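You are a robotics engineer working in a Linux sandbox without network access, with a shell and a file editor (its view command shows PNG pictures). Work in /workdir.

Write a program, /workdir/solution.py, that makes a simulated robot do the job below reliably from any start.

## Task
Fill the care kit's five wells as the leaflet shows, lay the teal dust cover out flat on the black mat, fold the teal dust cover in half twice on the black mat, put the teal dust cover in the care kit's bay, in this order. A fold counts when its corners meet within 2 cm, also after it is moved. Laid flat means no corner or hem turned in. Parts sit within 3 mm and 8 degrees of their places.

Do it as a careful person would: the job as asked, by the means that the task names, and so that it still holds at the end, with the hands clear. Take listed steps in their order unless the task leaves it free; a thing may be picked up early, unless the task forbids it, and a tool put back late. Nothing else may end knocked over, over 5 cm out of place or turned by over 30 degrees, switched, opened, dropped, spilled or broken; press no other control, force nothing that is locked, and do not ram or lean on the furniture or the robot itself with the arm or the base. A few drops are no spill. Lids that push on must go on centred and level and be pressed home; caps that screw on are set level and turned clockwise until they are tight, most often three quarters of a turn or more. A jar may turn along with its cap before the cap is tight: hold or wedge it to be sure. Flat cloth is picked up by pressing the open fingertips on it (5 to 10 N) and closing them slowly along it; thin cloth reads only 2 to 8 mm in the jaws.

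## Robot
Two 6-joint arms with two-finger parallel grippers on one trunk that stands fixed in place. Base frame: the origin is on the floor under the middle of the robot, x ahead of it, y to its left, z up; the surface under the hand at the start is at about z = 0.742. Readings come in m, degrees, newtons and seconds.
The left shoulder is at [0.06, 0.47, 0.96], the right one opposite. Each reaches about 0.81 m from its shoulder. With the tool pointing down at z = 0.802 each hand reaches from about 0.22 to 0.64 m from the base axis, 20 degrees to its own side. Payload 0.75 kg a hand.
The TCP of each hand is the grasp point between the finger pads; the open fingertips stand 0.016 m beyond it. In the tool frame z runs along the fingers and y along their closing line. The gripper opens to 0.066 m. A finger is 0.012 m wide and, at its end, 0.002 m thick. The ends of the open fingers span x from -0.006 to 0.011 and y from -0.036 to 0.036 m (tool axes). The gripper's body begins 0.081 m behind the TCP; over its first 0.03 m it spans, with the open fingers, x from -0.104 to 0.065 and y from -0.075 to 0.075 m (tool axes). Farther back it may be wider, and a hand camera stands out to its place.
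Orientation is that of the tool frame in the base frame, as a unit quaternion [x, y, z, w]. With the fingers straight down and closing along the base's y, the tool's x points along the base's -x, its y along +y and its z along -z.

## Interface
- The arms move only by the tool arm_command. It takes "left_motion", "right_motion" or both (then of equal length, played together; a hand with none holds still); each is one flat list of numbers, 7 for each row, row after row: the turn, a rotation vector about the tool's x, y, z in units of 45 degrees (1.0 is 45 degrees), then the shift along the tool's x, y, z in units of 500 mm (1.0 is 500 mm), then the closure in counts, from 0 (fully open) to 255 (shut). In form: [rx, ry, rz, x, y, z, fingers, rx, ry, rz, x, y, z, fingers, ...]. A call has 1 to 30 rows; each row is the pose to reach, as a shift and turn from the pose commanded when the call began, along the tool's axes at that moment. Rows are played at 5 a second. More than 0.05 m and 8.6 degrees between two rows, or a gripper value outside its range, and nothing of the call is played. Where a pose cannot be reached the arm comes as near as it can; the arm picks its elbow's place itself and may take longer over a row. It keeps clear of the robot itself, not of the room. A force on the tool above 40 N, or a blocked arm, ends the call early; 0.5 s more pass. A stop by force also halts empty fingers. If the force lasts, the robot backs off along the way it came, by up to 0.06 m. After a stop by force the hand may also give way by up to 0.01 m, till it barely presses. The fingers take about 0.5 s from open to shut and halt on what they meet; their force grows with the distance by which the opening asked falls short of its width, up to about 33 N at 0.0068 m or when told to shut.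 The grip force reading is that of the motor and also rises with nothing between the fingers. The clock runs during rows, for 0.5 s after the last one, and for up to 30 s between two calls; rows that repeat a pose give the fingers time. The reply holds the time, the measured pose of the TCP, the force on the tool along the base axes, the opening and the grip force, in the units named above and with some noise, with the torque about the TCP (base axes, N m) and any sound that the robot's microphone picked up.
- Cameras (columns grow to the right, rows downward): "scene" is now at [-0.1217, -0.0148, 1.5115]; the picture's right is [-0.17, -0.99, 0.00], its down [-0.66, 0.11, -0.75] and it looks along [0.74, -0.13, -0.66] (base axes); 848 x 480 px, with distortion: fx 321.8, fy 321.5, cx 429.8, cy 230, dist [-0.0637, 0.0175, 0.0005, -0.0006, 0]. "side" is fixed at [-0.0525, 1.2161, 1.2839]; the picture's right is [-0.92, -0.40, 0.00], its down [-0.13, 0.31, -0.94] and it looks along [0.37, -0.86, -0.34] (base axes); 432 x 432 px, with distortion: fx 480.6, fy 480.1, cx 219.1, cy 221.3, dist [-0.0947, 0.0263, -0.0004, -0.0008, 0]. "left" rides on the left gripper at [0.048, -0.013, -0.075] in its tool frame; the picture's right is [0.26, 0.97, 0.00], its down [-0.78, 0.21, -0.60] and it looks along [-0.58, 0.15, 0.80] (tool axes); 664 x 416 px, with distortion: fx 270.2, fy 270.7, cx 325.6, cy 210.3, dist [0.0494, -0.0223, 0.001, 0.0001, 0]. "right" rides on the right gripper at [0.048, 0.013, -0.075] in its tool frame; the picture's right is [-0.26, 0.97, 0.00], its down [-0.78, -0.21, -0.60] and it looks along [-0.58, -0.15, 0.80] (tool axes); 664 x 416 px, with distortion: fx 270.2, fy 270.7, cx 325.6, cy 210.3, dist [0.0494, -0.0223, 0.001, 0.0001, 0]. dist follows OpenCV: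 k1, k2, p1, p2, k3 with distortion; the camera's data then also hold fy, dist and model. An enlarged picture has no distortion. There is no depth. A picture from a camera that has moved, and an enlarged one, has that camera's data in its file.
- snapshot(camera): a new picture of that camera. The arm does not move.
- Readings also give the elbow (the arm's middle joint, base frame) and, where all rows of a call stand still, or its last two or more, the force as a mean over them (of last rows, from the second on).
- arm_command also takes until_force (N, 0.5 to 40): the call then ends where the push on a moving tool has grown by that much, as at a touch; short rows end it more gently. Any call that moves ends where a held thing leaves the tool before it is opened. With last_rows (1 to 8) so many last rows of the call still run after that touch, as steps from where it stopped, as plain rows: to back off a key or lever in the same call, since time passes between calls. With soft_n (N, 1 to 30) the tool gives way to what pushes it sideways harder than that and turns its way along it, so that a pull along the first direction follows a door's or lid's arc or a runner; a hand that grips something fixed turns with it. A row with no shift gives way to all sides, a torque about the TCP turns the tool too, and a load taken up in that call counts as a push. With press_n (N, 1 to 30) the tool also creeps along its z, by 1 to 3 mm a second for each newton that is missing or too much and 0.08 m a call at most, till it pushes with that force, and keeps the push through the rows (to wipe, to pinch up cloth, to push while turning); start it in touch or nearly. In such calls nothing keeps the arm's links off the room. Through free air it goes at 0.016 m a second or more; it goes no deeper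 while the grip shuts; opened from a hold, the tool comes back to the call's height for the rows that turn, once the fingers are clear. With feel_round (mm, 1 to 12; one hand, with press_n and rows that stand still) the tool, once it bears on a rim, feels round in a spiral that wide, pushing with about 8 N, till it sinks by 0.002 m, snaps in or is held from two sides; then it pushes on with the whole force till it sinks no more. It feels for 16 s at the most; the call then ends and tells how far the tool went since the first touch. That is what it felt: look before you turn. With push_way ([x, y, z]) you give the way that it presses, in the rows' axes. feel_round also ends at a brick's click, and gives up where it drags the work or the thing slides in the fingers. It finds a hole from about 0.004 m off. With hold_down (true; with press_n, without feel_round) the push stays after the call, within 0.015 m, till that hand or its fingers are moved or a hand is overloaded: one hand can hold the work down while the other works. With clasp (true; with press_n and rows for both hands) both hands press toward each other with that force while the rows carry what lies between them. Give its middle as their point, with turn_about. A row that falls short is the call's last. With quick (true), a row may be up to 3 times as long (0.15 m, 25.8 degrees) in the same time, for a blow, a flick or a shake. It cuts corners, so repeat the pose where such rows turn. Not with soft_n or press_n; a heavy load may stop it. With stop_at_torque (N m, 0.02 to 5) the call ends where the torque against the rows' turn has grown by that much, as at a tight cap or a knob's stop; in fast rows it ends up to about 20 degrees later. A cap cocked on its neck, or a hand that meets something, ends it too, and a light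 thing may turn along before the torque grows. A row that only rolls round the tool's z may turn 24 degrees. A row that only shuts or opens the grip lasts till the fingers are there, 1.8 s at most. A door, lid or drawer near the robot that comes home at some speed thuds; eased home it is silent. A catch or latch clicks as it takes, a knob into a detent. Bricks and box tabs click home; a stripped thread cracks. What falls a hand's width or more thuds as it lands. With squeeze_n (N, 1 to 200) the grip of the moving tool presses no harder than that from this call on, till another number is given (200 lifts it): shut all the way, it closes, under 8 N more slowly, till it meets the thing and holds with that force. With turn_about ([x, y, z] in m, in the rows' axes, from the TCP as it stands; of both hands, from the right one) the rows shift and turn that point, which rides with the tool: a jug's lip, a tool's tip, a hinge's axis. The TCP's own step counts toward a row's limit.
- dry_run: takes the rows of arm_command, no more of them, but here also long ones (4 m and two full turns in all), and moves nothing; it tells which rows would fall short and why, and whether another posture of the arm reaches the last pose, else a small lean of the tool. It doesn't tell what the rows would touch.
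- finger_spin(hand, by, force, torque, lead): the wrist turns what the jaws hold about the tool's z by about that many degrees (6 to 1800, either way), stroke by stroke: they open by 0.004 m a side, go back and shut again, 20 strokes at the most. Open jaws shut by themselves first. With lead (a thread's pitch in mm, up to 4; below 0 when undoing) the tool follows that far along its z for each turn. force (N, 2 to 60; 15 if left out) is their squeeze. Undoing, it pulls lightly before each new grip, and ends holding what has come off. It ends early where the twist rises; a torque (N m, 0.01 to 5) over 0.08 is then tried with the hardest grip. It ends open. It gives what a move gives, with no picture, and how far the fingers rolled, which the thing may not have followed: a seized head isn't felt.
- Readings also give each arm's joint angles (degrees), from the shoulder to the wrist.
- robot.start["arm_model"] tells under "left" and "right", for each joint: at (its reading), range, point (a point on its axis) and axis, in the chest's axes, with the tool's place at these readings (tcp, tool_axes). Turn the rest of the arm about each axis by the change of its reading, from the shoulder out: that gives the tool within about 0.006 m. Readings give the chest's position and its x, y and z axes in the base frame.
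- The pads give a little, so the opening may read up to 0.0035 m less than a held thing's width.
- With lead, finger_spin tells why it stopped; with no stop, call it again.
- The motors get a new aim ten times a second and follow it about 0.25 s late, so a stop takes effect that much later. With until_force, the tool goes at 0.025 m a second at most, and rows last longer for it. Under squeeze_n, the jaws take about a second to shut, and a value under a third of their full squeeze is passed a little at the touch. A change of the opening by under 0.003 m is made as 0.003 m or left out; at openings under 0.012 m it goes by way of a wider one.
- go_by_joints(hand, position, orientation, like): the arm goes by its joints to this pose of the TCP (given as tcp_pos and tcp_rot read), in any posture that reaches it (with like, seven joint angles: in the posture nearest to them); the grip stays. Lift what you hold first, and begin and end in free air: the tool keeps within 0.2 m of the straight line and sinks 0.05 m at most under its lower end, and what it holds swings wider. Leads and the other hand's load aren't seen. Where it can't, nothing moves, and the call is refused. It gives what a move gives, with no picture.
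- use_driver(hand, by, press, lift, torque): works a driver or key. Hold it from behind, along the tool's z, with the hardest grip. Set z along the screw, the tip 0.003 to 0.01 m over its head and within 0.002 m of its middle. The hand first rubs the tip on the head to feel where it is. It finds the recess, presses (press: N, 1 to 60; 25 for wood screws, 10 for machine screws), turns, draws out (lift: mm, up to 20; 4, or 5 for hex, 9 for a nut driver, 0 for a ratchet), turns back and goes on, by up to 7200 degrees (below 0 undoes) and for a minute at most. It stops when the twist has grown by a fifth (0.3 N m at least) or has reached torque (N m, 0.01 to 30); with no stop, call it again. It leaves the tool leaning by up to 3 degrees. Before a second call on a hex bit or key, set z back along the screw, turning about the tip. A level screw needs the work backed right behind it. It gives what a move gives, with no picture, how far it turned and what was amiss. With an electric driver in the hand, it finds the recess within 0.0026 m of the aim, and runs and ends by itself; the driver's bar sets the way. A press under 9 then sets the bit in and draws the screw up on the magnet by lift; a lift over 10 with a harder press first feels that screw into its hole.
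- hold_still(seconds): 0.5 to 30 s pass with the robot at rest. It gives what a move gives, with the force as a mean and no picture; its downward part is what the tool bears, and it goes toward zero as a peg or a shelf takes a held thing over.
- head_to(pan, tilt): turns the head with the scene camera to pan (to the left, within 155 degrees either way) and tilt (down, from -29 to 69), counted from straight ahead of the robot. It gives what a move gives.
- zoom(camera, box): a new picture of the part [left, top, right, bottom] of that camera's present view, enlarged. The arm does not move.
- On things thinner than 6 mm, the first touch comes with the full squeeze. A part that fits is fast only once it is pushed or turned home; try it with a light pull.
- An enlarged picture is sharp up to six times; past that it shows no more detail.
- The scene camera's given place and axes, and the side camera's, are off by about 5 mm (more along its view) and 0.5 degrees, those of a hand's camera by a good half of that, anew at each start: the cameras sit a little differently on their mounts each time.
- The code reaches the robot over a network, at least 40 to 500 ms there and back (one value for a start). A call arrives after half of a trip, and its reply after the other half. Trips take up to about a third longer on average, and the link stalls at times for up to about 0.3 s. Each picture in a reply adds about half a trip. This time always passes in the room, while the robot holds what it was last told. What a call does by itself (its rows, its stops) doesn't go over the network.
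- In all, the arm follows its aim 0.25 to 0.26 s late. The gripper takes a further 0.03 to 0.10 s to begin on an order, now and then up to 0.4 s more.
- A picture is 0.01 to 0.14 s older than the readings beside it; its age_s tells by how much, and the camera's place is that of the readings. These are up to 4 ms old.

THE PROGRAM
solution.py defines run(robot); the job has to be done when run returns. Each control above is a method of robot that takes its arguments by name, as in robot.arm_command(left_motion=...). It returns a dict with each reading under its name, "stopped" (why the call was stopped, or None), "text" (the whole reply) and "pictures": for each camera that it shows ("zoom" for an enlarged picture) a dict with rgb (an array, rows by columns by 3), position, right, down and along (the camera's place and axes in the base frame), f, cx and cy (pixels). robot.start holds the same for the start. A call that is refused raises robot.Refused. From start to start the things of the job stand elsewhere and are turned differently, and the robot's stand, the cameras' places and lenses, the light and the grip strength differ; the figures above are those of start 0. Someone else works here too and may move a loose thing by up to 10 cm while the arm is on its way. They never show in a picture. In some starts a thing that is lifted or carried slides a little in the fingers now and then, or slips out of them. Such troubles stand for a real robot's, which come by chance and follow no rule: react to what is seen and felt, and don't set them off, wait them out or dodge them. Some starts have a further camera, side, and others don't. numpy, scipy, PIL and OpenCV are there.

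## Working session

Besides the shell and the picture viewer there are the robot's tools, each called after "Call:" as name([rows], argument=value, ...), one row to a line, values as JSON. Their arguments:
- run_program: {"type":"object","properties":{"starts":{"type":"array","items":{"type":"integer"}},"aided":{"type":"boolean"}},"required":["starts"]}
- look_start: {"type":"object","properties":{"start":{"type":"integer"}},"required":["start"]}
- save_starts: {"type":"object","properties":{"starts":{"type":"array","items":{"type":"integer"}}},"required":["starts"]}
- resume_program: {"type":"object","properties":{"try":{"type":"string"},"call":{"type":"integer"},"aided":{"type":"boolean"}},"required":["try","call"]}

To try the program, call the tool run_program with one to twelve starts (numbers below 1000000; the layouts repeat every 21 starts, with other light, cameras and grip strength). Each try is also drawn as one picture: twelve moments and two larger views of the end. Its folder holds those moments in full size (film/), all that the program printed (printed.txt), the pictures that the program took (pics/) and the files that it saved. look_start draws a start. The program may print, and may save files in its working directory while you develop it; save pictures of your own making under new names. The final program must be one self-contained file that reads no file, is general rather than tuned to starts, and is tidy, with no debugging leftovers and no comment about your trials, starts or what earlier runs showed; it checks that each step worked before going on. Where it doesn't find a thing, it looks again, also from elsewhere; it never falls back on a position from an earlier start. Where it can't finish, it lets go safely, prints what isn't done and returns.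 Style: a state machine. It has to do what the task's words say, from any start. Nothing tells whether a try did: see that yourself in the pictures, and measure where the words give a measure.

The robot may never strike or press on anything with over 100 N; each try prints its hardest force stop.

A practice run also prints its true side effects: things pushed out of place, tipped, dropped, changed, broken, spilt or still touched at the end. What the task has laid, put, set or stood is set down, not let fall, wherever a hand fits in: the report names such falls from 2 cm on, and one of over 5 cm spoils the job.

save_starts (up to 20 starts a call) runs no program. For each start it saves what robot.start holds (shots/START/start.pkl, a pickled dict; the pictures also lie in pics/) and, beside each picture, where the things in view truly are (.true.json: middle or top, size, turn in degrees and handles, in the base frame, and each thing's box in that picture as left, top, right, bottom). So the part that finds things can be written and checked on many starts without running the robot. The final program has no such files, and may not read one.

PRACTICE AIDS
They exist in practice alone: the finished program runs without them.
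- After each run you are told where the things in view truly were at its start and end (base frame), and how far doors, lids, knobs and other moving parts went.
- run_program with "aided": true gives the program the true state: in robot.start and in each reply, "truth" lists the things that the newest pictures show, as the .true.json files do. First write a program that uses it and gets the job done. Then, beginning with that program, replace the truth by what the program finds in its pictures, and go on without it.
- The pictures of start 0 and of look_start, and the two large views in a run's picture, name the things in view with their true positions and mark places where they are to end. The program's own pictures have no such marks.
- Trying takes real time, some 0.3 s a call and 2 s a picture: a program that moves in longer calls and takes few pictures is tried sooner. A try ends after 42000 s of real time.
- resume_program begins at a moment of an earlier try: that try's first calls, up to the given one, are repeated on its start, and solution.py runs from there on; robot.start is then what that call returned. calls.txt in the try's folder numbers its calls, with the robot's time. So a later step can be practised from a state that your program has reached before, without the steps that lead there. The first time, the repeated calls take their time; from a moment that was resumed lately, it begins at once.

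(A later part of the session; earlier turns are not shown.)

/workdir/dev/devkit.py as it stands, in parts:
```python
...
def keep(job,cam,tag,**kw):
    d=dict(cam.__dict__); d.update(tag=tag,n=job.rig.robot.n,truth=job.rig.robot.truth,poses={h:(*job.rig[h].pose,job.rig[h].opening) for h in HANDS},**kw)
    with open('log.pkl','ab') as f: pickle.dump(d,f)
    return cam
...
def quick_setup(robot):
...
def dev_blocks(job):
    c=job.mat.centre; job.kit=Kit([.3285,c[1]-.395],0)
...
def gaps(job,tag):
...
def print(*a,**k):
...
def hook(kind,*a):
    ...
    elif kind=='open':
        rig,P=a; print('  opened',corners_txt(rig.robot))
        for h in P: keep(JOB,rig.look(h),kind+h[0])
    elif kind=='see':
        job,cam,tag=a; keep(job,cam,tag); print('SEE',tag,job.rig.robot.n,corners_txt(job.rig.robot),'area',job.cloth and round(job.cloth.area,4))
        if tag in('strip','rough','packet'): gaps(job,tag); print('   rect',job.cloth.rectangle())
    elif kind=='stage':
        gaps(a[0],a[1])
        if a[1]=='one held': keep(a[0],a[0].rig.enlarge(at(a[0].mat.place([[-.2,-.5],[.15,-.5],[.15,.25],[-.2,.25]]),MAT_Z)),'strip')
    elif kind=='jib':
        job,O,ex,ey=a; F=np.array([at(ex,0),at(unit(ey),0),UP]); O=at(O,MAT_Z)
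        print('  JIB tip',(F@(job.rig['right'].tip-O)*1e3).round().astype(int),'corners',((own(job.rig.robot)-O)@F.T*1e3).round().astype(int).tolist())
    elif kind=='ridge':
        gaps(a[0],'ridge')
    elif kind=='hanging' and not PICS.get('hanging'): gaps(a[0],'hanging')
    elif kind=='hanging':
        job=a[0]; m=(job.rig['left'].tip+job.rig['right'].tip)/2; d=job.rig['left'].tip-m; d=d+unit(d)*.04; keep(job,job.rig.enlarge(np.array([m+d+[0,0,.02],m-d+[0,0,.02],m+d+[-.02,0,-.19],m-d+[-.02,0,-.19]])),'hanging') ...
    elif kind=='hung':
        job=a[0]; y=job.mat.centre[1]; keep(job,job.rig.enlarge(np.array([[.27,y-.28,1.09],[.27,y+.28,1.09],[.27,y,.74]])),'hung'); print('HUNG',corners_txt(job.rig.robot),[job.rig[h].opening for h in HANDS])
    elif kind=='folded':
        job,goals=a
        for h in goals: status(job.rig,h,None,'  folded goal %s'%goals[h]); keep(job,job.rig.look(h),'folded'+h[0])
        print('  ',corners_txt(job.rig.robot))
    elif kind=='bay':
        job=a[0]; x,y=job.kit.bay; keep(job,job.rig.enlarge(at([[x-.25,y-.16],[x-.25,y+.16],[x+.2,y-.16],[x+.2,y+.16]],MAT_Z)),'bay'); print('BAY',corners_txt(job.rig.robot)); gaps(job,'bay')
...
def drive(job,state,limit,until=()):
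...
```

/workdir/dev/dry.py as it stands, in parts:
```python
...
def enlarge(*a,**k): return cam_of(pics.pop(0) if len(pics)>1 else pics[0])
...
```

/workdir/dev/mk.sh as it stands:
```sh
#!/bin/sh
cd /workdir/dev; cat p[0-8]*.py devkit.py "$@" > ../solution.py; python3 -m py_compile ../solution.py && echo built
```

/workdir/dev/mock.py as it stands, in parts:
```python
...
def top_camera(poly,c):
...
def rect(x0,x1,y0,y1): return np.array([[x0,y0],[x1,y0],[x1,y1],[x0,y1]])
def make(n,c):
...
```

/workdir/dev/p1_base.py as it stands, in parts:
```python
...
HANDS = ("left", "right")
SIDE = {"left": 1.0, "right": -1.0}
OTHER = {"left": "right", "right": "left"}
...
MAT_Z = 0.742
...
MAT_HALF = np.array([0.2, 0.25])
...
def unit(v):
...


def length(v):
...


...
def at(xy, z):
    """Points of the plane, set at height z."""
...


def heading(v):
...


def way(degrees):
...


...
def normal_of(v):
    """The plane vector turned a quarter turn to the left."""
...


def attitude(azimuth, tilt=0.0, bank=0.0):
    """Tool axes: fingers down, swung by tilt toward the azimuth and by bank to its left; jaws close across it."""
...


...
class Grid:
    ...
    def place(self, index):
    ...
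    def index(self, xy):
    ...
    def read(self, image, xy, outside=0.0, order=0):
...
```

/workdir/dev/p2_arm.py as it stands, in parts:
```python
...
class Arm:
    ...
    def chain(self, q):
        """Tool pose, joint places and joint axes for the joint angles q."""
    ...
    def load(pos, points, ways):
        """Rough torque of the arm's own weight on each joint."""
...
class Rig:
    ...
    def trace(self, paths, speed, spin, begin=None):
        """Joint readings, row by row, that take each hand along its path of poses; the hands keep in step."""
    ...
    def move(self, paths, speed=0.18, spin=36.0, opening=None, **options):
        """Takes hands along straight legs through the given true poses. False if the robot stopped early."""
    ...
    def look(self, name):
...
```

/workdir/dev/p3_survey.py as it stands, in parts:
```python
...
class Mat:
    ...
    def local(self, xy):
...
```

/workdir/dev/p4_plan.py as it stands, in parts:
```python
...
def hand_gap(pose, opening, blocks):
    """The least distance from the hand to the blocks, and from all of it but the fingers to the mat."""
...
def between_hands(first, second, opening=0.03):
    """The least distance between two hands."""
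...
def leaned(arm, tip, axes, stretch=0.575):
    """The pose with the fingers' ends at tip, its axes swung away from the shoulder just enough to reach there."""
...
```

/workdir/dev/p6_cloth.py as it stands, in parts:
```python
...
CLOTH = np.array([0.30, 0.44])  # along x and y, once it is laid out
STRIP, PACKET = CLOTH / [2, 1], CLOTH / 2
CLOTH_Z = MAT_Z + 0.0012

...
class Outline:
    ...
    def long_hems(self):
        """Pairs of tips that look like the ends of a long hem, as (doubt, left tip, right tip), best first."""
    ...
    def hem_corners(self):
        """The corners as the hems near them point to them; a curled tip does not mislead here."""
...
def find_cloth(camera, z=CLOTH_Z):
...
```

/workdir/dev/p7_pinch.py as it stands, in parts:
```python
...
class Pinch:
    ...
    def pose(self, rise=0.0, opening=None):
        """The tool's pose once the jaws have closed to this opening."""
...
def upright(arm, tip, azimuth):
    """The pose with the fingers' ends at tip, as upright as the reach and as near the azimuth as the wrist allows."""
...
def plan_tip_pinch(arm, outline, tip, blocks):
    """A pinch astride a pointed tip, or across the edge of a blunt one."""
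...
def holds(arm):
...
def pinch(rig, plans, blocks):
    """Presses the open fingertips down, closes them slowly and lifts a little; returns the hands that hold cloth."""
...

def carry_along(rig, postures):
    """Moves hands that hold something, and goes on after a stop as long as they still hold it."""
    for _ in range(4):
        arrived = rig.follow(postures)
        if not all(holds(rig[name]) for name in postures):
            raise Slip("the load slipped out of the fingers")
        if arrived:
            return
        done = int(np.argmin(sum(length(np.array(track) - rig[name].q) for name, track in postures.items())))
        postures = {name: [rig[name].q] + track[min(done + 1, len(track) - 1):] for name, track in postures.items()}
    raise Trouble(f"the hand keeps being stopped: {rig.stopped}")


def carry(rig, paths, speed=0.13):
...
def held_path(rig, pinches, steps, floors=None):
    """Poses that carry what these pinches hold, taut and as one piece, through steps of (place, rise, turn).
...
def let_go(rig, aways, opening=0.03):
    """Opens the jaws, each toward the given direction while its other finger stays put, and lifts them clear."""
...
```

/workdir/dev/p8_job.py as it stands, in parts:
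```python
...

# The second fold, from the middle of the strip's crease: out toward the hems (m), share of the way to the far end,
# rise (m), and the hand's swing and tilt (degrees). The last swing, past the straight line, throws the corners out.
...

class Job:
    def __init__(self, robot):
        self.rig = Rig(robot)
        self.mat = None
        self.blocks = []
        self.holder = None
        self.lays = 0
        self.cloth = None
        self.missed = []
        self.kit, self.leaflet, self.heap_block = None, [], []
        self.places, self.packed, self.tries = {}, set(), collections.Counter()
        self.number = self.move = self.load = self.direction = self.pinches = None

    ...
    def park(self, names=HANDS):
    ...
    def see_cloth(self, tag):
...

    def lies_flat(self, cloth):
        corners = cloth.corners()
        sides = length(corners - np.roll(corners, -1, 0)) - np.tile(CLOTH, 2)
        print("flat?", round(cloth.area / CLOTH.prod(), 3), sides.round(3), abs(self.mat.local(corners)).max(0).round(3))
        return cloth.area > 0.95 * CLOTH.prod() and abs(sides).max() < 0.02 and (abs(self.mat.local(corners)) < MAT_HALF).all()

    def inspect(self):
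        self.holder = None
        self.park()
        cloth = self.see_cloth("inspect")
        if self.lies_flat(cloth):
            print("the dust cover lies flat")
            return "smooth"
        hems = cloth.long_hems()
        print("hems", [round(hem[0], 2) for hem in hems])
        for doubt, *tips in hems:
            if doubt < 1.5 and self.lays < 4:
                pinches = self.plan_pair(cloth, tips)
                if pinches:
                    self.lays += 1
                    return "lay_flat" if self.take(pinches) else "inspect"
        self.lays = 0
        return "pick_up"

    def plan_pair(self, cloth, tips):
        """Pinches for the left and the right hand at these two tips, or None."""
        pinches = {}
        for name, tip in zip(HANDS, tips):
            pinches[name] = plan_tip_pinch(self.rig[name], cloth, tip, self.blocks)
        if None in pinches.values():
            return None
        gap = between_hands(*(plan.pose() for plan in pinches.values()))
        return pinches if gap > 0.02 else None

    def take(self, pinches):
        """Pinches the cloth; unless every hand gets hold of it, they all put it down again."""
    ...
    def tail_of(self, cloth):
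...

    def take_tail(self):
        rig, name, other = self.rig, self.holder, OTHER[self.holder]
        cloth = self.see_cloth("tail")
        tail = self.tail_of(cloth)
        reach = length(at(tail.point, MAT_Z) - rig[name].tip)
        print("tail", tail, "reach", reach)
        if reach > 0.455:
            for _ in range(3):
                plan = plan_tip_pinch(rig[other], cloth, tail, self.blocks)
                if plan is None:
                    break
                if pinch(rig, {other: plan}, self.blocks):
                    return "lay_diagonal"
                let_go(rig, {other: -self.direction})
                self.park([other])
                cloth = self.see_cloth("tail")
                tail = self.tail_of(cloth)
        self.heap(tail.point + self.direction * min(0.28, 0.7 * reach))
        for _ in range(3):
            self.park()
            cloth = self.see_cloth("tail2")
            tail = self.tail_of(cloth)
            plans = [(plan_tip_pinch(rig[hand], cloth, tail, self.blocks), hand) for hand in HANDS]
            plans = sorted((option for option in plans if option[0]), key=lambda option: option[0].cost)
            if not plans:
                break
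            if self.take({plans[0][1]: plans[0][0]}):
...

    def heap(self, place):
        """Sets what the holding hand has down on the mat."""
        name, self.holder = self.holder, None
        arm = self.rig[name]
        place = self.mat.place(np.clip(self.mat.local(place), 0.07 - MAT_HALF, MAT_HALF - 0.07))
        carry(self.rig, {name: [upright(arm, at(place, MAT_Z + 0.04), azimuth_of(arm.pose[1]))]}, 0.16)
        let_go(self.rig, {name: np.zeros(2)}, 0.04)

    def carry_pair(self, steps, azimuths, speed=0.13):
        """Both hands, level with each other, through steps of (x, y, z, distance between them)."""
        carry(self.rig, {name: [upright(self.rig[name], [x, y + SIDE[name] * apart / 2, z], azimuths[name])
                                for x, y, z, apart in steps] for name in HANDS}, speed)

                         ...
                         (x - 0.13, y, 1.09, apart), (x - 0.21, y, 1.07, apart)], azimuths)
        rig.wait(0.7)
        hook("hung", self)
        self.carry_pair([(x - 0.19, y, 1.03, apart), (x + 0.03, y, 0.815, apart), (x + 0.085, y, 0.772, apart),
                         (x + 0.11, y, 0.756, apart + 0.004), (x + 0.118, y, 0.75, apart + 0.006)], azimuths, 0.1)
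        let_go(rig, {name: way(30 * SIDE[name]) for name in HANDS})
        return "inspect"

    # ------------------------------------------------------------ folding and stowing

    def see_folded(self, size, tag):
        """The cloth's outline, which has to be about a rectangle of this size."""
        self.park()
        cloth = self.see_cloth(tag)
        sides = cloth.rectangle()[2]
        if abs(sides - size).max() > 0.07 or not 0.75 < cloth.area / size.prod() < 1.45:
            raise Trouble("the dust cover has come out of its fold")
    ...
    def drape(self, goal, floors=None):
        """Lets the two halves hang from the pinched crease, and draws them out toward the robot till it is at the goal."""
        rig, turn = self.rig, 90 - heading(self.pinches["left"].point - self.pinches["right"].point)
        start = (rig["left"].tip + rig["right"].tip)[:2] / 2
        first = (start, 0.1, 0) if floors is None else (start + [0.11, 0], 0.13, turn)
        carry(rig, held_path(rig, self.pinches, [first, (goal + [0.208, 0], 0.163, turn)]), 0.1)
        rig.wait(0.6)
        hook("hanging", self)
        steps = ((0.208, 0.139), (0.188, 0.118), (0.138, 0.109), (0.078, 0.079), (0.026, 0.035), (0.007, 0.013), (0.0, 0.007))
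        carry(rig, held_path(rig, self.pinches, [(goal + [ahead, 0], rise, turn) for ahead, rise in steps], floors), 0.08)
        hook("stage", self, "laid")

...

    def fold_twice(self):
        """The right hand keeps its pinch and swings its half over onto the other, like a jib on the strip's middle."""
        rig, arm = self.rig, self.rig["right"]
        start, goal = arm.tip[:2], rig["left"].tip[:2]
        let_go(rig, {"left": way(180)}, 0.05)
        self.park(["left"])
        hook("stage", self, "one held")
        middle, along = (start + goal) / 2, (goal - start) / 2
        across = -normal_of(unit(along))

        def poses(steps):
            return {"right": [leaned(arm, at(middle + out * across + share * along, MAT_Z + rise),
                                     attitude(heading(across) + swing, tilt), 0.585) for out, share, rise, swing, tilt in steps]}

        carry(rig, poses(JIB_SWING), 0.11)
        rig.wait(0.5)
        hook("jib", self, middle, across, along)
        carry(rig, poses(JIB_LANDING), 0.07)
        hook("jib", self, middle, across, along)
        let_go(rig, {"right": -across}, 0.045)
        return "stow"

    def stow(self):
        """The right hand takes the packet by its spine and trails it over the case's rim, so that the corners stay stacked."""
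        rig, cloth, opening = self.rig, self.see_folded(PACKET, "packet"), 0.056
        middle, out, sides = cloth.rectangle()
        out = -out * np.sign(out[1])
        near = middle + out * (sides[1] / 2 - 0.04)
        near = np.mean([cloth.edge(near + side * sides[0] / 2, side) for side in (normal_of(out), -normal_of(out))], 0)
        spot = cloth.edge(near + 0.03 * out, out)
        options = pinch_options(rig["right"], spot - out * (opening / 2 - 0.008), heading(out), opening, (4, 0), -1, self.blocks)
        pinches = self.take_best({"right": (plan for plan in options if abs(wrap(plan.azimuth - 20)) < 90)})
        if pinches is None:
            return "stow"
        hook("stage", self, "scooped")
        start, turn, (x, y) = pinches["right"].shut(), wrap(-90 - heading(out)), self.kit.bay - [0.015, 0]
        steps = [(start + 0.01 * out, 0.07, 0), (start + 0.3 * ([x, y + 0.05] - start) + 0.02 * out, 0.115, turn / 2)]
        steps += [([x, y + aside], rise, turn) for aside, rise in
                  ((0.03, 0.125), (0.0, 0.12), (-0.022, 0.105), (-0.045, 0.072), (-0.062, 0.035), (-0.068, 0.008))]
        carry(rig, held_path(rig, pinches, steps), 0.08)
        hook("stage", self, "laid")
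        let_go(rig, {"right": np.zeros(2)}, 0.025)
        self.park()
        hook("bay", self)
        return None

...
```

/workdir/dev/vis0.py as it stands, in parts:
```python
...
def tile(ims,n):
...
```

```bash
cd /workdir/dev; python3 - <<'EOF'
import re
s=open('p8_job.py').read()
def swap(a,b,new):
    global s
    i=s.index(a); j=s.index(b,i); s=s[:i]+new+s[j:]
swap('# The second fold','class Job','''# The second fold, from the middle of the strip's crease. For the right hand: out toward the hems (m), share of the way
# to the far end, rise (m), swing and tilt (degrees). For the left hand's rail: out toward the hems, and back from the end.
JIB_SWING = ((0.032, -0.83, 0.085, -60, 0), (0.081, -0.48, 0.148, -30, 0), (0.116, 0.0, 0.155, 0, 10), (0.112, 0.46, 0.13, 35, 25))
JIB_LANDING = ((0.066, 0.79, 0.098, 70, 40), (0.022, 0.93, 0.065, 90, 40), (0.008, 0.97, 0.035, 90, 35), (0.004, 0.985, 0.015, 90, 25))
RAIL = ((0.075, 0.03), (0.11, 0.03), (0.14, 0.025), (0.175, 0.012))


''')
s=s.replace("        self.lays = 0\n        self.cloth = None\n","        self.lays = self.rounds = 0\n        self.span = self.azimuths = None\n        self.cloth = None\n")
swap('    def lies_flat','    def plan_pair','''    def lies_flat(self, cloth):
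        """True if the silhouette is the whole rectangle, on the mat and with four sharp corners."""
        if cloth.area < 0.985 * CLOTH.prod():
            return False
        corners, tips = cloth.hem_corners(), cloth.corners()
        sides = length(corners - np.roll(corners, -1, 0)) - np.tile(CLOTH, 2)
        blunt = ((corners - tips) * unit(corners - cloth.centre)).sum(1)
        print("flat?", round(cloth.area / CLOTH.prod(), 3), sides.round(3), blunt.round(3), abs(self.mat.local(tips)).max(0).round(3))
        return sides.min() > -0.025 and blunt.max() < 0.0115 and (abs(self.mat.local(tips)) < MAT_HALF).all()

    def inspect(self):
        self.holder = None
        self.park()
        cloth = self.see_cloth("inspect")
        if self.lies_flat(cloth):
            return "smooth"
        self.rounds += 1
        hems = cloth.long_hems()
        print("hems", [round(hem[0], 2) for hem in hems])
        for doubt, *tips in hems:
            pinches = doubt < 1.5 and self.lays < 4 and self.plan_pair(cloth, tips)
            if pinches:
                self.lays += 1
                if not self.take(pinches):
                    return "inspect"
                turn = 90 - heading(pinches["left"].point - pinches["right"].point)
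                self.span, self.azimuths = HEM_SPAN, {name: plan.azimuth + turn for name, plan in pinches.items()}
                return "lay_out"
        self.lays = 0
        return "pick_up"

''')
swap('    def take_tail','    def heap','''    def take_tail(self):
        """The other hand takes the end that trailed last; if it cannot, that end is to be picked up afresh."""
        rig, other = self.rig, OTHER[self.holder]
        for _ in range(3):
            cloth = self.see_cloth("tail")
            tail = self.tail_of(cloth)
            print("tail", tail, "reach", length(at(tail.point, MAT_Z) - rig[self.holder].tip))
            plan = plan_tip_pinch(rig[other], cloth, tail, self.blocks)
            if plan is None or between_hands(plan.pose(), rig[self.holder].pose) < 0.03:
                break
            if pinch(rig, {other: plan}, self.blocks):
                self.span, self.azimuths = DIAGONAL_SPAN, {name: -45 * SIDE[name] for name in HANDS}
                return "lay_out"
            let_go(rig, {other: -self.direction})
            self.park([other])
        self.heap(tail.point + 0.28 * self.direction)
        return "inspect"

''')
swap('    def carry_pair','    # ------------------------------------------------------------ folding','''    def carry_pair(self, steps, speed=0.13):
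        """Both hands, level with each other, through steps of (x, y, z, distance between them)."""
        carry(self.rig, {name: [upright(self.rig[name], [x, y + SIDE[name] * apart / 2, z], self.azimuths[name])
                                for x, y, z, apart in steps] for name in HANDS}, speed)

    def lay_out(self):
        """Draws the cloth taut between the hands, lets it down before the table, and trails it over the edge onto the mat.

        Held by a long hem, it lands flat; held by opposite corners, it lands with a long hem on top.
        """
        rig, (x, y) = self.rig, self.mat.centre - [0, 0.015 * np.sign(self.mat.centre[1]) - 0.005]
        left, right = (rig[name].tip for name in HANDS)
        middle, apart = (left + right) / 2, min(length(left - right), self.span - 0.01)
        self.carry_pair([(middle[0] / 2 + 0.19, (middle[1] + y) / 2, 0.99, apart), (x - 0.13, y, 1.1, apart), (x - 0.21, y, 1.1, apart)])
        while apart < self.span:
            apart = min(apart + 0.02, self.span)
            self.carry_pair([(x - 0.21, y, 1.1, apart)], 0.05)
            reached = length(rig["left"].tip - rig["right"].tip)
            print("   stretch", round(apart, 3), round(reached, 4), rig["left"].force, rig["right"].force)
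            if reached < apart - 0.006:
                apart = reached - 0.005
                break
        self.carry_pair([(x - 0.275, y, 1.08, apart), (x - 0.275, y, 1.0, apart)])
        hook("hung", self)
        self.carry_pair([(x + ahead, y, z, apart) for ahead, z in
                         ((-0.18, 0.95), (-0.08, 0.87), (0.02, 0.805), (0.085, 0.772), (0.115, 0.756), (0.125, 0.75))], 0.11)
        let_go(rig, {name: way(35 * SIDE[name]) for name in HANDS})
        return "inspect"

''')
swap('    def fold_twice','    def stow','''    def fold_twice(self):
        """The right hand keeps its pinch and swings its half over onto the other, like a jib on the strip's middle.

        The left hand's shut fingers lie under the landing half like a rail and draw out along its hem, so that the
        loose corners cannot tuck under.
        """
        rig = self.rig
        start, goal = rig["right"].tip[:2], rig["left"].tip[:2]
        middle, along = (start + goal) / 2, (goal - start) / 2
        across = -normal_of(unit(along))

        def jib(out, share, rise, swing, tilt):
            tip = at(middle + out * across + share * along, MAT_Z + rise)
            return leaned(rig["right"], tip, attitude(heading(across) + swing, tilt), 0.585)

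        def rail(out, back, rise=0.016):
            tip = at(goal + out * across - back * unit(along), MAT_Z + rise)
            return leaned(rig["left"], tip, attitude(heading(across), 0, -51), 0.585)

        let_go(rig, {"left": -across}, 0.05)
        hook("stage", self, "one held")
        rig.move({"left": [rail(0.06, 0.01, 0.08)]}, opening=0.0)
        rig.move({"left": [rail(0.06, RAIL[0][1])]}, 0.08)
        carry(rig, {"right": [jib(*step) for step in JIB_SWING]}, 0.085)
        hook("jib", self, middle, across, along)
        landing = rig.trace({"right": [jib(*step) for step in JIB_LANDING], "left": [rail(*step) for step in RAIL]}, 0.06, 36)
        carry_along(rig, landing, ["right"])
        rig.move({"left": [rail(0.2, -0.02, 0.1)]}, 0.1)
        hook("jib", self, middle, across, along)
        let_go(rig, {"right": -across}, 0.045)
        return "stow"

''')
s=s.replace('''        carry(rig, held_path(rig, self.pinches, [first, (goal + [0.208, 0], 0.163, turn)]), 0.1)
''','''        carry(rig, held_path(rig, self.pinches, [first]), 0.1)
        hook("half", self)
        carry(rig, held_path(rig, self.pinches, [(goal + [0.208, 0], 0.163, turn)]), 0.1)
''')
open('p8_job.py','w').write(s)
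s=open('p7_pinch.py').read()
s=s.replace('''def carry_along(rig, postures):
    """Moves hands that hold something, and goes on after a stop as long as they still hold it."""''','''def carry_along(rig, postures, holders=None):
    """Moves hands, of which these or all hold something, and goes on after a stop as long as they still hold it."""''').replace("if not all(holds(rig[name]) for name in postures):","if not all(holds(rig[name]) for name in holders or postures):")
open('p7_pinch.py','w').write(s)
s=open('p6_cloth.py').read()
s=s.replace("CLOTH_Z =","HEM_SPAN, DIAGONAL_SPAN = 0.422, 0.485  # between two pinches, when the cloth is taut\nCLOTH_Z =",1)
open('p6_cloth.py','w').write(s)
s=open('devkit.py').read()
s=s.replace('''    elif kind=='ridge':''','''    elif kind=='half':
        job=a[0]; m=(job.rig['left'].tip+job.rig['right'].tip)/2; keep(job,job.rig.enlarge(np.array([m+[dx,dy,dz] for dx in(-.17,.15) for dy in(-.27,.27) for dz in(0,-.1)])),'half'); gaps(job,'half')
    elif kind=='ridge':''')
s=s.replace("if a[1]=='one held': keep(a[0],a[0].rig.enlarge(at(a[0].mat.place([[-.2,-.5],[.15,-.5],[.15,.25],[-.2,.25]]),MAT_Z)),'strip')","if a[1]=='laid' and len(a[0].pinches)==2: keep(a[0],a[0].rig.enlarge(at(a[0].mat.place([[-.2,-.5 if a[0].mat.centre[1]>0 else -.28],[.15,-.28],[.15,.25],[-.2,.25]]),MAT_Z)),'strip'); [keep(a[0],a[0].rig.look(h),'strip'+h[0]) for h in HANDS]")
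s=s.replace("np.array([[.27,y-.28,1.09],[.27,y+.28,1.09],[.27,y,.74]])","np.array([[.205,y-.28,1.02],[.205,y+.28,1.02],[.205,y,.72]])")
open('devkit.py','w').write(s)
EOF
cat > exp32.py <<'EOF'

def run(robot):
    spy,job,rig=quick_setup(robot); job.blocks=dev_blocks(job); print(job.mat.centre)
    drive(job,'inspect',spy.t+330,('smooth',))
    if job.lies_flat(job.cloth): drive(job,'smooth',spy.t+200,('recover','inspect'))
EOF
./mk.sh exp32.py; cat mock23.py | head -40; grep -h "STATE" /workdir/runs/039_start{10,2,13}/out.txt
```

```text
built
from mock import *
def hook(kind,*a):
    if kind=='hover':
        for h,p in a[1].items(): print('    PINCH',h,'cost %.2f'%p.cost,p.point,'az %.0f tilt %.0f'%(p.azimuth,p.tilt))
off.hook=hook
for c in eval(sys.argv[1]) if len(sys.argv)>1 else (.12,.07,-.08,-.18):
    m,job=make(0,c); job.kit=Kit([.3285,c-.395],0); s=np.sign(c); print('=====',c); y=np.clip(.11*s,c-.015,c+.015)
    def see(tag):
        if tag=='flat': P=rect(.31,.61,c-.22,c+.22)
        elif tag=='strip': P=rect(.335,.49,y-.22,y+.22)
        elif tag=='rough': P=rect(.335,.49,*sorted([y,y-s*.22]))
        else:
            phi,mid=(30,[.425,max(.02,c-.1)]) if s>0 else (0,[.44,min(0,c+.12)])
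            P=rect(-.08,.075,-.11,.11)@np.array([way(phi),way(phi+90)])+mid
        job.cloth=find_cloth(top_camera(P,c)); return job.cloth
    job.see_cloth=see; see('flat'); state='fold_once'
    while state:
        try:
            k0=len(m.trace); s0=state; state=getattr(job,state)()
            g=min([hand_gap(m.A[h].chain(r[h])[:2],.03,job.blocks[1:]) for r in m.trace[k0::2] for h in HANDS]+[1]); b=min([between_hands(*[m.A[h].chain(r[h])[:2] for h in HANDS]) for r in m.trace[k0::2]]+[1])
            print('  ',s0,'t%.0f gap %.0f between %.0f q5 %.2f q6 %.2f'%(m.t,g*1e3,b*1e3,min(abs(r[h][4]) for r in m.trace[k0:] for h in HANDS),max(abs(r[h][5]) for r in m.trace[k0:] for h in HANDS)))
        except Exception: traceback.print_exc(limit=-4); break
    if c==.12:
        for k,r in enumerate(m.trace):
            for h in HANDS:
                p=m.A[h].chain(r[h])[:2]; g=[hand_gap(p,.03,[b]) for b in job.blocks[1:]]
                if min(g)<.012 or abs(r[h][4])<.3: print(k,h,p[0],np.round(g,3),r[h][4].round(2))
== STATE inspect 7 t 8
== STATE pick_up 8 t 8
== STATE trail 14 t 26
== STATE take_tail 17 t 39
== STATE lay_diagonal 24 t 60
== STATE inspect 29 t 75
== STATE lay_flat 38 t 95
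== STATE inspect 44 t 112
== STATE fold_once 46 t 117
== STATE fold_twice 62 t 154
== STATE square_up 77 t 190
== STATE stow 93 t 233
== STATE inspect 7 t 7
== STATE pick_up 8 t 7
== STATE trail 15 t 30
== STATE take_tail 18 t 42
== STATE lay_diagonal 25 t 59
== STATE inspect 30 t 75
== STATE lay_flat 40 t 100
== STATE inspect 46 t 118
== STATE lay_flat 59 t 148
== STATE inspect 65 t 164
== STATE fold_once 67 t 170
== STATE fold_twice 82 t 205
== STATE square_up 98 t 243
== STATE stow 113 t 280
== STATE inspect 7 t 7
== STATE pick_up 8 t 7
== STATE trail 14 t 22
== STATE take_tail 17 t 34
== STATE lay_diagonal 24 t 53
== STATE inspect 29 t 66
== STATE lay_flat 38 t 87
== STATE inspect 44 t 102
== STATE lay_flat 53 t 148
== STATE inspect 59 t 162
== STATE lay_flat 68 t 182
== STATE inspect 74 t 196
== STATE fold_once 76 t 202
== STATE fold_twice 90 t 229
== STATE square_up 102 t 259
== STATE stow 117 t 292
```

```bash
cd /workdir/dev; cat mock.py | head -70; cat off.py
```

```text
# kinematic stand-in for the robot, to catch errors and reach problems offline
from off import *
import traceback
def hook(*a): pass
import off; off.hook=hook
class Mock:
    class Refused(Exception): pass
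    def __init__(s,n):
        s.start=pickle.load(open(f'/workdir/shots/{n}/start.pkl','rb')); s.A={h:Arm(h,s.start) for h in HANDS}; s.t=0; s.n=0
        s.q={h:s.A[h].q.copy() for h in HANDS}; s.aim={h:s.q[h].copy() for h in HANDS}; s.w={h:.066 for h in HANDS}; s.held=.002; s.trace=[]
        for a in s.A.values(): a.fit=np.zeros(20)
    def reply(s):
        r=dict(stopped=None,t=s.t); s.n+=1
        for h in HANDS:
            r[h+'_joint angles']=np.insert(np.degrees(s.q[h]),2,0); r[h+'_tcp_pos']=s.A[h].chain(s.q[h])[0]; r[h+'_width']=s.w[h]; r[h+'_wrist_force']=[0,0,0]; r[h+'_gripper_force']=0
        return r
    def step(s,h,aim):
        s.aim[h]=aim; sag,trail=s.A[h].play(aim); s.q[h]=np.clip(s.q[h],aim+sag-trail,aim+sag+trail)
    def ik(s,h,pos,R,q):
        a=s.A[h]; q=q.copy()
        for _ in range(30):
            p,ax,pts,ways=a.chain(q); e=np.r_[pos-p,rotvec(R@ax.T)]
            if abs(e).max()<1e-7: return q
            q+=np.linalg.solve(a.jacobian(p,pts,ways).T@a.jacobian(p,pts,ways)+1e-9*np.eye(6),a.jacobian(p,pts,ways).T@e)
        raise RuntimeError('ik')
    def arm_command(s,left_motion=None,right_motion=None,**k):
        M={h:np.reshape(m,(-1,7)) for h,m in(('left',left_motion),('right',right_motion)) if m is not None}
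        base={h:s.A[h].chain(s.aim[h])[:2] for h in M}; n=len(next(iter(M.values()))); assert n<=30 and all(len(m)==n for m in M.values())
        for i in range(n):
            for h,m in M.items():
                p,R=base[h]; P=p+R@m[i,3:6]*.5; Q=R@rot(np.radians(m[i,:3]*45)); p0,R0=s.A[h].chain(s.aim[h])[:2]
                assert length(P-p0)<=.05 and np.degrees(length(rotvec(R0.T@Q)))<=8.6 and 0<=m[i,6]<=255
                s.step(h,s.ik(h,P,Q,s.aim[h])); s.w[h]=max(.066*(1-m[i,6]/255),s.held)
            s.trace.append({h:s.q[h].copy() for h in HANDS})
        s.t+=.2*n+.8; return s.reply()
    def go_by_joints(s,hand,position,orientation,like):
        s.step(hand,np.radians(np.array(like)[JOINTS])); s.t+=2; return s.reply()
    def hold_still(s,seconds): s.t+=seconds; return s.reply()
def top_camera(poly,c):
    f=900; cam=Camera(dict(rgb=np.zeros((482,848,3),np.uint8),position=[.48,c,1.75],right=[0,-1,0],down=[-1,0,0],along=[0,0,-1],f=f,cx=424,cy=241))
    im=np.full((482,848,3),70,np.uint8); cv2.fillPoly(im,[np.round(cam.pixel(at(poly,CLOTH_Z))).astype(np.int32)],(60,170,170)); cam.rgb=im; return cam
def rect(x0,x1,y0,y1): return np.array([[x0,y0],[x1,y0],[x1,y1],[x0,y1]])
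def make(n,c):
    m=Mock(n); job=Job(m); rig=job.rig
    for h in HANDS: rig[h].fit=np.zeros(20); rig.jump(h,rig[h].posture(*job.rest_pose(h)))
    job.mat=Mat([.48,c],0); cc=job.mat.centre; job.bay=cc+[.035,-.395]
    job.kit=Kit([.3285,c-.395],0); job.blocks=[job.kit.block]+[block_of(ITEMS[k],job.kit.seat(k)) for k in range(5)]+[Block(cc+[.33,0.03],.85,half=(.1,.25)),Block(cc+[.37,0.03],1.01,half=(.08,.25))]
    return m,job
if __name__=='__main__':
  for style in ('across','perp'):
   off.PARAMS.update(style=style,closing='rows' if style=='across' else 'shift')
   for c in (.12,.07,-.08,-.18):
    m,job=make(0,c); y=c-.015*np.sign(c)+.005; S={}
    def see(tag):
        if tag=='inspect': S['k']=S.get('k',0)+1
        k=S['k']
        if tag=='inspect' and k==1: P=np.array([[.35,c+.03],[.35,c-.03],[.5,c-.07],[.6,c],[.45,c+.04]])
        elif tag=='inspect' and k==2: P=np.array([[.58,c+.26],[.35,c+.1],[.4,c+.02],[.35,c-.08],[.58,c-.22]]); P=np.array([[.58,c+.26],[.35,c-.085],[.58,c-.22]]) if style=='across' else np.array([[.58,c+.26],[.35,c+.125],[.58,c-.22]])
        elif tag=='inspect': P=rect(.305,.605,y-.21,y+.21)
        elif tag[:4]=='tail':
            d=job.direction; S['t']=S.get('t',0)+1
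            if tag=='tail': S['tail']=job.rig[job.holder].tip[:2]-d*(.33 if S['t']==1 else .44)
            t=S['tail']; P=np.array([t,t+d*.1+normal_of(d)*.07,t+d*.25,t+d*.1-normal_of(d)*.07])
        elif tag=='fold1': P=rect(.305,.455,y-.21,y+.21)
        else: P=rect(.305,.455,*sorted([y,y-.21*np.sign(c)]))
        job.cloth=find_cloth(top_camera(P,c)); return job.cloth
    job.see_cloth=see; state='inspect'; seq=[]
    try:
        while state:
            k0=len(m.trace); s0=state; state=getattr(job,state)()
# offline helpers: loads the program's parts and logged pictures
import glob,sys,pickle
for fn in sorted(glob.glob('/workdir/dev/p[0-8]*.py')): exec(compile(open(fn).read(),fn,'exec'))
np.set_printoptions(precision=4,suppress=True,linewidth=200)
from view import load,sheet
def cam_of(e):
    c=Camera.__new__(Camera); c.__dict__.update({k:v for k,v in e.items() if k in('rgb','pos','axes','focal','centre','lens','size','mount','q','opening')}); return c
def tr(e,n='cover'):
    for t in e['truth'] or []:
        if n in t['name']: return t
def mark(im,cam,xy,col,r=3,z=None):
    for p in np.atleast_2d(xy):
        u=cam.pixel(p if len(p)==3 else at(p,z or CLOTH_Z)); cv2.circle(im,(int(round(u[0])),int(round(u[1]))),r,col,-1 if r<3 else 1)
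```

```bash
cd /workdir/dev; cat > mock32.py <<'EOF'
from mock import *
def hook(kind,*a):
    if kind=='hover':
        for h,p in a[1].items(): print('    PINCH',h,'cost %.2f'%p.cost,p.point,'az %.0f tilt %.0f'%(p.azimuth,p.tilt))
off.hook=hook
for c in eval(sys.argv[1]) if len(sys.argv)>1 else (.12,.07,-.08,-.18):
    m,job=make(0,c); print('=====',c); y=c-.015*np.sign(c)+.005; S={'k':0}
    def see(tag):
        if tag=='inspect': S['k']+=1
        k=S['k']
        if tag=='inspect' and k==1: P=np.array([[.35,c+.03],[.35,c-.03],[.5,c-.07],[.6,c],[.45,c+.04]])
        elif tag=='inspect' and k==2: P=np.array([[.58,c+.26],[.35,c-.085],[.58,c-.22]])
        elif tag=='inspect': P=rect(.315,.615,y-.22,y+.22)
        elif tag=='tail':
            d=job.direction; t=job.rig[job.holder].tip[:2]-d*float(os.environ.get('R',.4)); P=np.array([t,t+d*.1+normal_of(d)*.07,t+d*.25,t+d*.1-normal_of(d)*.07])
        else: P=rect(.40,.55,-.11,.11) if c>0 else rect(.345,.495,np.clip(-.1,c-.015,c+.015),np.clip(-.1,c-.015,c+.015)+.22)
        job.cloth=find_cloth(top_camera(P,c)); return job.cloth
    job.see_cloth=see; state='inspect'
    while state:
        try:
            k0=len(m.trace); s0=state; state=getattr(job,state)()
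            T=m.trace[k0:] or m.trace[-1:]
            g=min([hand_gap(m.A[h].chain(r[h])[:2],.03,job.blocks[1:]) for r in T[::2] for h in HANDS]+[1]); b=min([between_hands(*[m.A[h].chain(r[h])[:2] for h in HANDS],0.0) for r in T[::2]]+[1])
            print('  ',s0,'t%.0f gap %.0f between %.0f q5 %.2f q6 %.2f q3 %.2f'%(m.t,g*1e3,b*1e3,min(abs(r[h][4]) for r in T for h in HANDS),max(abs(r[h][5]) for r in T for h in HANDS),max(abs(r[h][2]) for r in T for h in HANDS)))
        except Exception: traceback.print_exc(limit=-4); break
EOF
sed -i '1a import os' mock32.py; python3 mock32.py 2>&1 | grep -v stretch | cut -c1-150
```

```text
Traceback (most recent call last):
  File "/workdir/dev/mock32.py", line 25, in <module>
    print('  ',s0,'t%.0f gap %.0f between %.0f q5 %.2f q6 %.2f q3 %.2f'%(m.t,g*1e3,b*1e3,min(abs(r[h][4]) for r in T for h in HANDS),max(abs(r[h][5]) 
                                                                                         ~~~^^^^^^^^^^^^^^^^^^^^^^^^^^^^^^^^^^^^^^^^
ValueError: min() iterable argument is empty
Traceback (most recent call last):
  File "/workdir/dev/mock32.py", line 25, in <module>
    print('  ',s0,'t%.0f gap %.0f between %.0f q5 %.2f q6 %.2f q3 %.2f'%(m.t,g*1e3,b*1e3,min(abs(r[h][4]) for r in T for h in HANDS),max(abs(r[h][5]) 
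                                                                                         ~~~^^^^^^^^^^^^^^^^^^^^^^^^^^^^^^^^^^^^^^^^
ValueError: min() iterable argument is empty
Traceback (most recent call last):
  File "/workdir/dev/mock32.py", line 25, in <module>
    print('  ',s0,'t%.0f gap %.0f between %.0f q5 %.2f q6 %.2f q3 %.2f'%(m.t,g*1e3,b*1e3,min(abs(r[h][4]) for r in T for h in HANDS),max(abs(r[h][5]) 
                                                                                         ~~~^^^^^^^^^^^^^^^^^^^^^^^^^^^^^^^^^^^^^^^^
ValueError: min() iterable argument is empty
Traceback (most recent call last):
  File "/workdir/dev/mock32.py", line 25, in <module>
    print('  ',s0,'t%.0f gap %.0f between %.0f q5 %.2f q6 %.2f q3 %.2f'%(m.t,g*1e3,b*1e3,min(abs(r[h][4]) for r in T for h in HANDS),max(abs(r[h][5]) 
                                                                                         ~~~^^^^^^^^^^^^^^^^^^^^^^^^^^^^^^^^^^^^^^^^
ValueError: min() iterable argument is empty
===== 0.12
hems []
===== 0.07
hems []
===== -0.08
hems []
===== -0.18
hems []
```

```bash
cd /workdir/dev; sed -i 's/T=m.trace\[k0:\] or m.trace\[-1:\]/T=m.trace[k0:] or [m.q]/' mock32.py; python3 mock32.py 2>&1 | grep -v stretch | cut -c1-150
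```

```text
===== 0.12
hems []
   inspect t4 gap 324 between 100 q5 1.56 q6 0.00 q3 1.84
    PINCH left cost 0.01 [0.357  0.1338] az -42 tilt 0
   pick_up t18 gap 73 between 100 q5 0.83 q6 0.10 q3 1.84
   trail t29 gap 139 between 100 q5 0.80 q6 0.80 q3 1.84
tail Tip(point=array([ 0.3916, -0.0126]), inward=array([0.3123, 0.95  ]), angle=np.float64(78.27229646443749), clutter=0.15442679822444916) reach 0.45
    PINCH right cost 0.21 [0.3985 0.0083] az 72 tilt 10
   take_tail t43 gap 60 between 100 q5 0.98 q6 0.80 q3 1.84
   lay_out t62 gap 0 between 159 q5 0.86 q6 0.76 q3 2.23
hems [np.float64(0.34)]
    PINCH left cost 1.16 [0.5735 0.3561] az 64 tilt 0
    PINCH right cost 0.49 [0.3649 0.0375] az 13 tilt 10
   inspect t82 gap 20 between 100 q5 1.04 q6 1.33 q3 1.85
   lay_out t100 gap 12 between 184 q5 0.73 q6 2.08 q3 2.19
flat? 1.014 [0.002 0.003 0.002 0.004] [0.002 0.002 0.002 0.002] [0.166 0.232]
   inspect t106 gap 57 between 100 q5 0.92 q6 1.93 q3 1.85
   smooth t122 gap 0 between 100 q5 0.51 q6 0.04 q3 2.28
    PINCH left cost 0.75 [0.4663 0.3163] az -90 tilt 0
    PINCH right cost 2.74 [ 0.4664 -0.0991] az -90 tilt 0
   fold_once t149 gap 20 between 169 q5 0.57 q6 2.47 q3 2.25
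   shift_strip t160 gap 22 between 249 q5 0.63 q6 2.45 q3 2.16
   fold_twice t185 gap 3 between 16 q5 0.59 q6 2.00 q3 1.99
    PINCH right cost 0.28 [ 0.4738 -0.0927] az -0 tilt 0
   stow t217 gap 14 between 95 q5 0.84 q6 0.73 q3 1.85
===== 0.07
hems []
   inspect t4 gap 286 between 100 q5 1.56 q6 0.00 q3 1.84
    PINCH left cost 0.02 [0.357  0.0838] az -42 tilt 0
   pick_up t18 gap 72 between 100 q5 0.93 q6 0.17 q3 1.84
   trail t29 gap 142 between 100 q5 0.54 q6 0.74 q3 1.84
tail Tip(point=array([ 0.3916, -0.0626]), inward=array([0.3123, 0.95  ]), angle=np.float64(78.27229646443786), clutter=0.15442679822444916) reach 0.45
    PINCH right cost 0.06 [ 0.3985 -0.0417] az 72 tilt 0
   take_tail t43 gap 71 between 100 q5 1.13 q6 0.74 q3 1.84
   lay_out t62 gap 0 between 147 q5 1.01 q6 0.69 q3 2.14
hems [np.float64(0.34)]
    PINCH left cost 1.21 [0.5706 0.3069] az -96 tilt 0
    PINCH right cost 0.29 [ 0.3649 -0.0125] az 13 tilt 0
   inspect t82 gap 23 between 100 q5 1.08 q6 1.36 q3 1.85
   lay_out t100 gap 1 between 116 q5 0.89 q6 1.30 q3 2.08
flat? 1.014 [0.002 0.003 0.002 0.004] [0.002 0.002 0.002 0.002] [0.166 0.232]
   inspect t105 gap 39 between 100 q5 1.07 q6 0.78 q3 1.85
   smooth t121 gap 0 between 100 q5 0.57 q6 0.04 q3 2.18
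    PINCH left cost 0.63 [0.4663 0.2663] az -90 tilt 0
    PINCH right cost 2.57 [ 0.4664 -0.1491] az -90 tilt 0
   fold_once t144 gap 20 between 168 q5 0.63 q6 2.40 q3 2.14
   shift_strip t155 gap 16 between 249 q5 0.68 q6 2.38 q3 2.05
   fold_twice t179 gap 3 between 15 q5 0.57 q6 1.98 q3 2.01
    PINCH right cost 0.28 [ 0.4738 -0.0928] az -0 tilt 0
   stow t212 gap 14 between 87 q5 0.83 q6 0.70 q3 1.85
===== -0.08
hems []
   inspect t4 gap 209 between 100 q5 1.56 q6 0.00 q3 1.84
    PINCH right cost 1.37 [ 0.5765 -0.0855] az 9 tilt 28
   pick_up t19 gap 34 between 100 q5 0.74 q6 0.78 q3 1.84
   trail t29 gap 113 between 100 q5 0.59 q6 0.75 q3 1.84
tail Tip(point=array([0.3916, 0.0503]), inward=array([ 0.3137, -0.9495]), angle=np.float64(78.36994368681334), clutter=0.10786084830760956) reach 0.44
    PINCH left cost 0.06 [0.3985 0.0294] az -72 tilt 0
   take_tail t44 gap 71 between 100 q5 1.17 q6 0.75 q3 1.84
   lay_out t63 gap 0 between 145 q5 1.01 q6 0.71 q3 2.14
hems [np.float64(0.34)]
    PINCH left cost 1.96 [0.5706 0.1569] az -96 tilt 20
    PINCH right cost 0.16 [ 0.3649 -0.1625] az 13 tilt 0
   inspect t82 gap 23 between 100 q5 0.79 q6 1.39 q3 1.85
   lay_out t100 gap 4 between 127 q5 0.92 q6 1.27 q3 2.08
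flat? 1.014 [0.002 0.003 0.002 0.004] [0.002 0.002 0.002 0.002] [0.166 0.239]
   inspect t106 gap 28 between 100 q5 1.09 q6 0.61 q3 1.85
   smooth t121 gap 0 between 100 q5 0.57 q6 0.04 q3 2.18
    PINCH left cost 0.41 [0.4663 0.1465] az -90 tilt 0
    PINCH right cost 2.11 [ 0.4664 -0.2689] az -90 tilt 0
   fold_once t147 gap 20 between 174 q5 0.57 q6 2.09 q3 2.19
   fold_twice t172 gap 14 between 12 q5 0.47 q6 2.09 q3 2.19
    PINCH right cost 0.36 [ 0.4182 -0.0768] az -0 tilt 0
   stow t208 gap 70 between 74 q5 0.89 q6 0.78 q3 1.85
===== -0.18
hems []
   inspect t4 gap 202 between 100 q5 1.56 q6 0.00 q3 1.84
    PINCH right cost 0.22 [ 0.5765 -0.1855] az 9 tilt 10
   pick_up t18 gap 35 between 100 q5 0.99 q6 0.39 q3 1.84
   trail t28 gap 84 between 100 q5 1.06 q6 0.87 q3 1.84
tail Tip(point=array([ 0.3916, -0.0497]), inward=array([ 0.3137, -0.9495]), angle=np.float64(78.36994368681331), clutter=0.1076016053557396) reach 0.4
    PINCH left cost 0.85 [ 0.3985 -0.0706] az -72 tilt 20
   take_tail t44 gap 46 between 100 q5 0.86 q6 0.87 q3 1.84
   lay_out t63 gap 0 between 170 q5 0.70 q6 0.84 q3 2.29
hems [np.float64(0.34)]
    PINCH left cost 4.76 [0.5682 0.0558] az -76 tilt 34
    PINCH right cost 0.07 [ 0.3649 -0.2625] az 13 tilt 0
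   inspect t84 gap 19 between 100 q5 0.64 q6 1.11 q3 2.02
   lay_out t103 gap 0 between 134 q5 0.51 q6 0.95 q3 2.26
flat? 1.014 [0.002 0.003 0.002 0.004] [0.002 0.002 0.002 0.002] [0.166 0.239]
   inspect t109 gap 20 between 100 q5 0.70 q6 0.65 q3 1.85
   smooth t125 gap 0 between 100 q5 0.43 q6 0.03 q3 2.37
    PINCH left cost 0.46 [0.4663 0.0465] az -90 tilt 10
    PINCH right cost 1.69 [ 0.4664 -0.3689] az -90 tilt 0
   fold_once t151 gap 45 between 196 q5 0.52 q6 1.88 q3 2.33
   fold_twice t176 gap 19 between 12 q5 0.38 q6 1.88 q3 2.30
    PINCH right cost 0.27 [ 0.4185 -0.1482] az -0 tilt 0
   stow t211 gap 71 between 84 q5 0.78 q6 0.73 q3 1.85
```

```bash
cd /workdir/dev; grep -n "def find_leaflet" -A28 p5_items.py p3_survey.py | cut -c1-170; grep -n "^ITEMS" -A12 p5_items.py; grep -n "def block_of" -A12 p5_items.py; python3 - <<'EOF'
import json,glob
for n in (0,1,2,3):
    for t in json.load(open(glob.glob(f'/workdir/shots/{n}/pics/*scene.true.json')[0])) if True else []:
        if isinstance(t,dict) and ('leaf' in t['name'] or 'stand' in t['name']): print(n,{k:v for k,v in t.items() if k!='box'})
EOF
cat >> mock32.py <<'EOF'
            
EOF
python3 - <<'EOF'
s=open('/workdir/dev/mock32.py').read()
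s=s.replace("        except Exception:","""            if g<.012:
                W=min((hand_gap(m.A[h].chain(r[h])[:2],.03,[b]),i,h,tuple(m.A[h].chain(r[h])[0].round(3))) for r in T[::2] for h in HANDS for i,b in enumerate(job.blocks[1:])); print('      WORST',W)
        except Exception:""")
open('/workdir/dev/mock32.py','w').write(s)
EOF
python3 mock32.py "(.12,-.08)" | grep WORST
```

```text
p5_items.py:221:def find_leaflet(camera, mat):
p5_items.py-222-    """Blocks for the leaflet that leans back behind the mat, from its white foot; none if it does not show."""
p5_items.py-223-    grid = Grid(mat.centre + [0.16, -0.35], mat.centre + [0.33, 0.5], 0.003)
p5_items.py-224-    plan = grid.view(camera, TABLE_Z).astype(float) + 1
p5_items.py-225-    tint, bright = plan[..., 2] / plan[..., 0], plan.mean(2) > 0.6 * np.percentile(plan.mean(2), 90)
p5_items.py-226-    parts, count = ndimage.label(bright & (tint > 1.1 * np.percentile(tint[bright], 15)))
p5_items.py-227-    white = parts == 1 + np.argmax(np.bincount(parts.ravel(), minlength=2)[1:])
p5_items.py-228-    columns = np.flatnonzero(white.any(0))
p5_items.py-229-    if len(columns) < 80:
p5_items.py-230-        return []
p5_items.py-231-    front = grid.place(np.c_[white.argmax(0)[columns], columns])
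p5_items.py-232-    turn = -math.degrees(math.atan(np.median((front[30:, 0] - front[:-30, 0]) / (front[30:, 1] - front[:-30, 1]))))
p5_items.py-233-    local = front @ np.array([way(turn), way(turn + 90)]).T
p5_items.py-234-    foot = local[local[:, 0] < np.median(local[:, 0]) + 0.01]
p5_items.py-235-    middle = np.median(foot[:, 0]) * way(turn) + (foot[:, 1].min() + foot[:, 1].max()) / 2 * way(turn + 90)
p5_items.py-236-    return [Block(middle + way(turn) * (0.2 + back) / 2, TABLE_Z + height, half=((0.2 - back) / 2, 0.215), turn=turn)
p5_items.py-237-            for back, height in ((-0.004, 0.06), (0.022, 0.14), (0.06, 0.27))]
p5_items.py-238-
9:ITEMS = (  # in the leaflet's order, which is that of the wells from left to right
10-    Item("grease tub", (124, 33), 0.28, 0.0245, 0.048, ((0.0, 0.0232), (0.037, 0.0248), (0.047, 0.0247)), (0.009, 0.027), 0.04),
11-    Item("oil bottle", (26.5, 7), 0.47, 0.0165, 0.098, ((0.0, 0.0164), (0.056, 0.0169), (0.0624, 0.0088)), (0.019, 0.039), 0.046),
12-    Item("tap tube", (229, 16), 0.24, 0.0105, 0.088, ((0.0, 0.0095), (0.068, 0.0105), (0.0872, 0.0104)), (0.031, 0.047), 0.07),
13-    Item("grease gun", (3, 15), 0.42, 0.0135, 0.098, ((0.0, 0.013), (0.0617, 0.0138)), (0.029, 0.047), 0.05),
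14-    Item("fuse vial", (292, 40), 0.17, 0.008, 0.056, ((0.001, 0.0067), (0.043, 0.008), (0.0555, 0.008)), (0.026, 0.038), 0.043))
15-
16-WELLS = np.array([0.0874, 0.0352, -0.0078, -0.0488, -0.091])  # along the insert, from its middle
17-WELL_RADII = np.array([0.0252, 0.0173, 0.0114, 0.0144, 0.0088])
18-WELL_Z = TABLE_Z + 0.024
19-FLOOR_Z = TABLE_Z + 0.004
20-RIM_Z = TABLE_Z + 0.034
21-COMPASS = np.array([way(angle) for angle in range(0, 360, 12)])
55:def block_of(item, place):
56-    level = length(place.axis[:2])
57-    top = middle_of(item, place)[2] + abs(place.axis[2]) * item.height / 2 + level * item.radius
58-    return Block(middle_of(item, place), top, item.radius, (level * item.height / 2, 0.0), heading(place.axis))
59-
60-
61-class Sighting:
62-    """How far patches of colour extend in each direction of a picture."""
63-
64-    def __init__(self, camera, pixels):
65-        rays = camera.ray(pixels)
66-        ahead = unit(rays.mean(0))
67-        right = unit(cross(camera.axes[:, 1], ahead))
      WORST (0.0, 5, 'left', (np.float64(0.607), np.float64(0.35), np.float64(0.766)))
      WORST (0.01174115607347001, 5, 'left', (np.float64(0.616), np.float64(0.325), np.float64(0.767)))
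      WORST (0.0, 5, 'left', (np.float64(0.607), np.float64(0.321), np.float64(0.756)))
      WORST (0.0030349499207729946, 5, 'left', (np.float64(0.603), np.float64(0.141), np.float64(0.852)))
      WORST (0.0, 5, 'right', (np.float64(0.61), np.float64(-0.303), np.float64(0.766)))
      WORST (0.004498051340575127, 5, 'right', (np.float64(0.609), np.float64(-0.272), np.float64(0.766)))
      WORST (0.0, 5, 'right', (np.float64(0.606), np.float64(-0.273), np.float64(0.756)))
```

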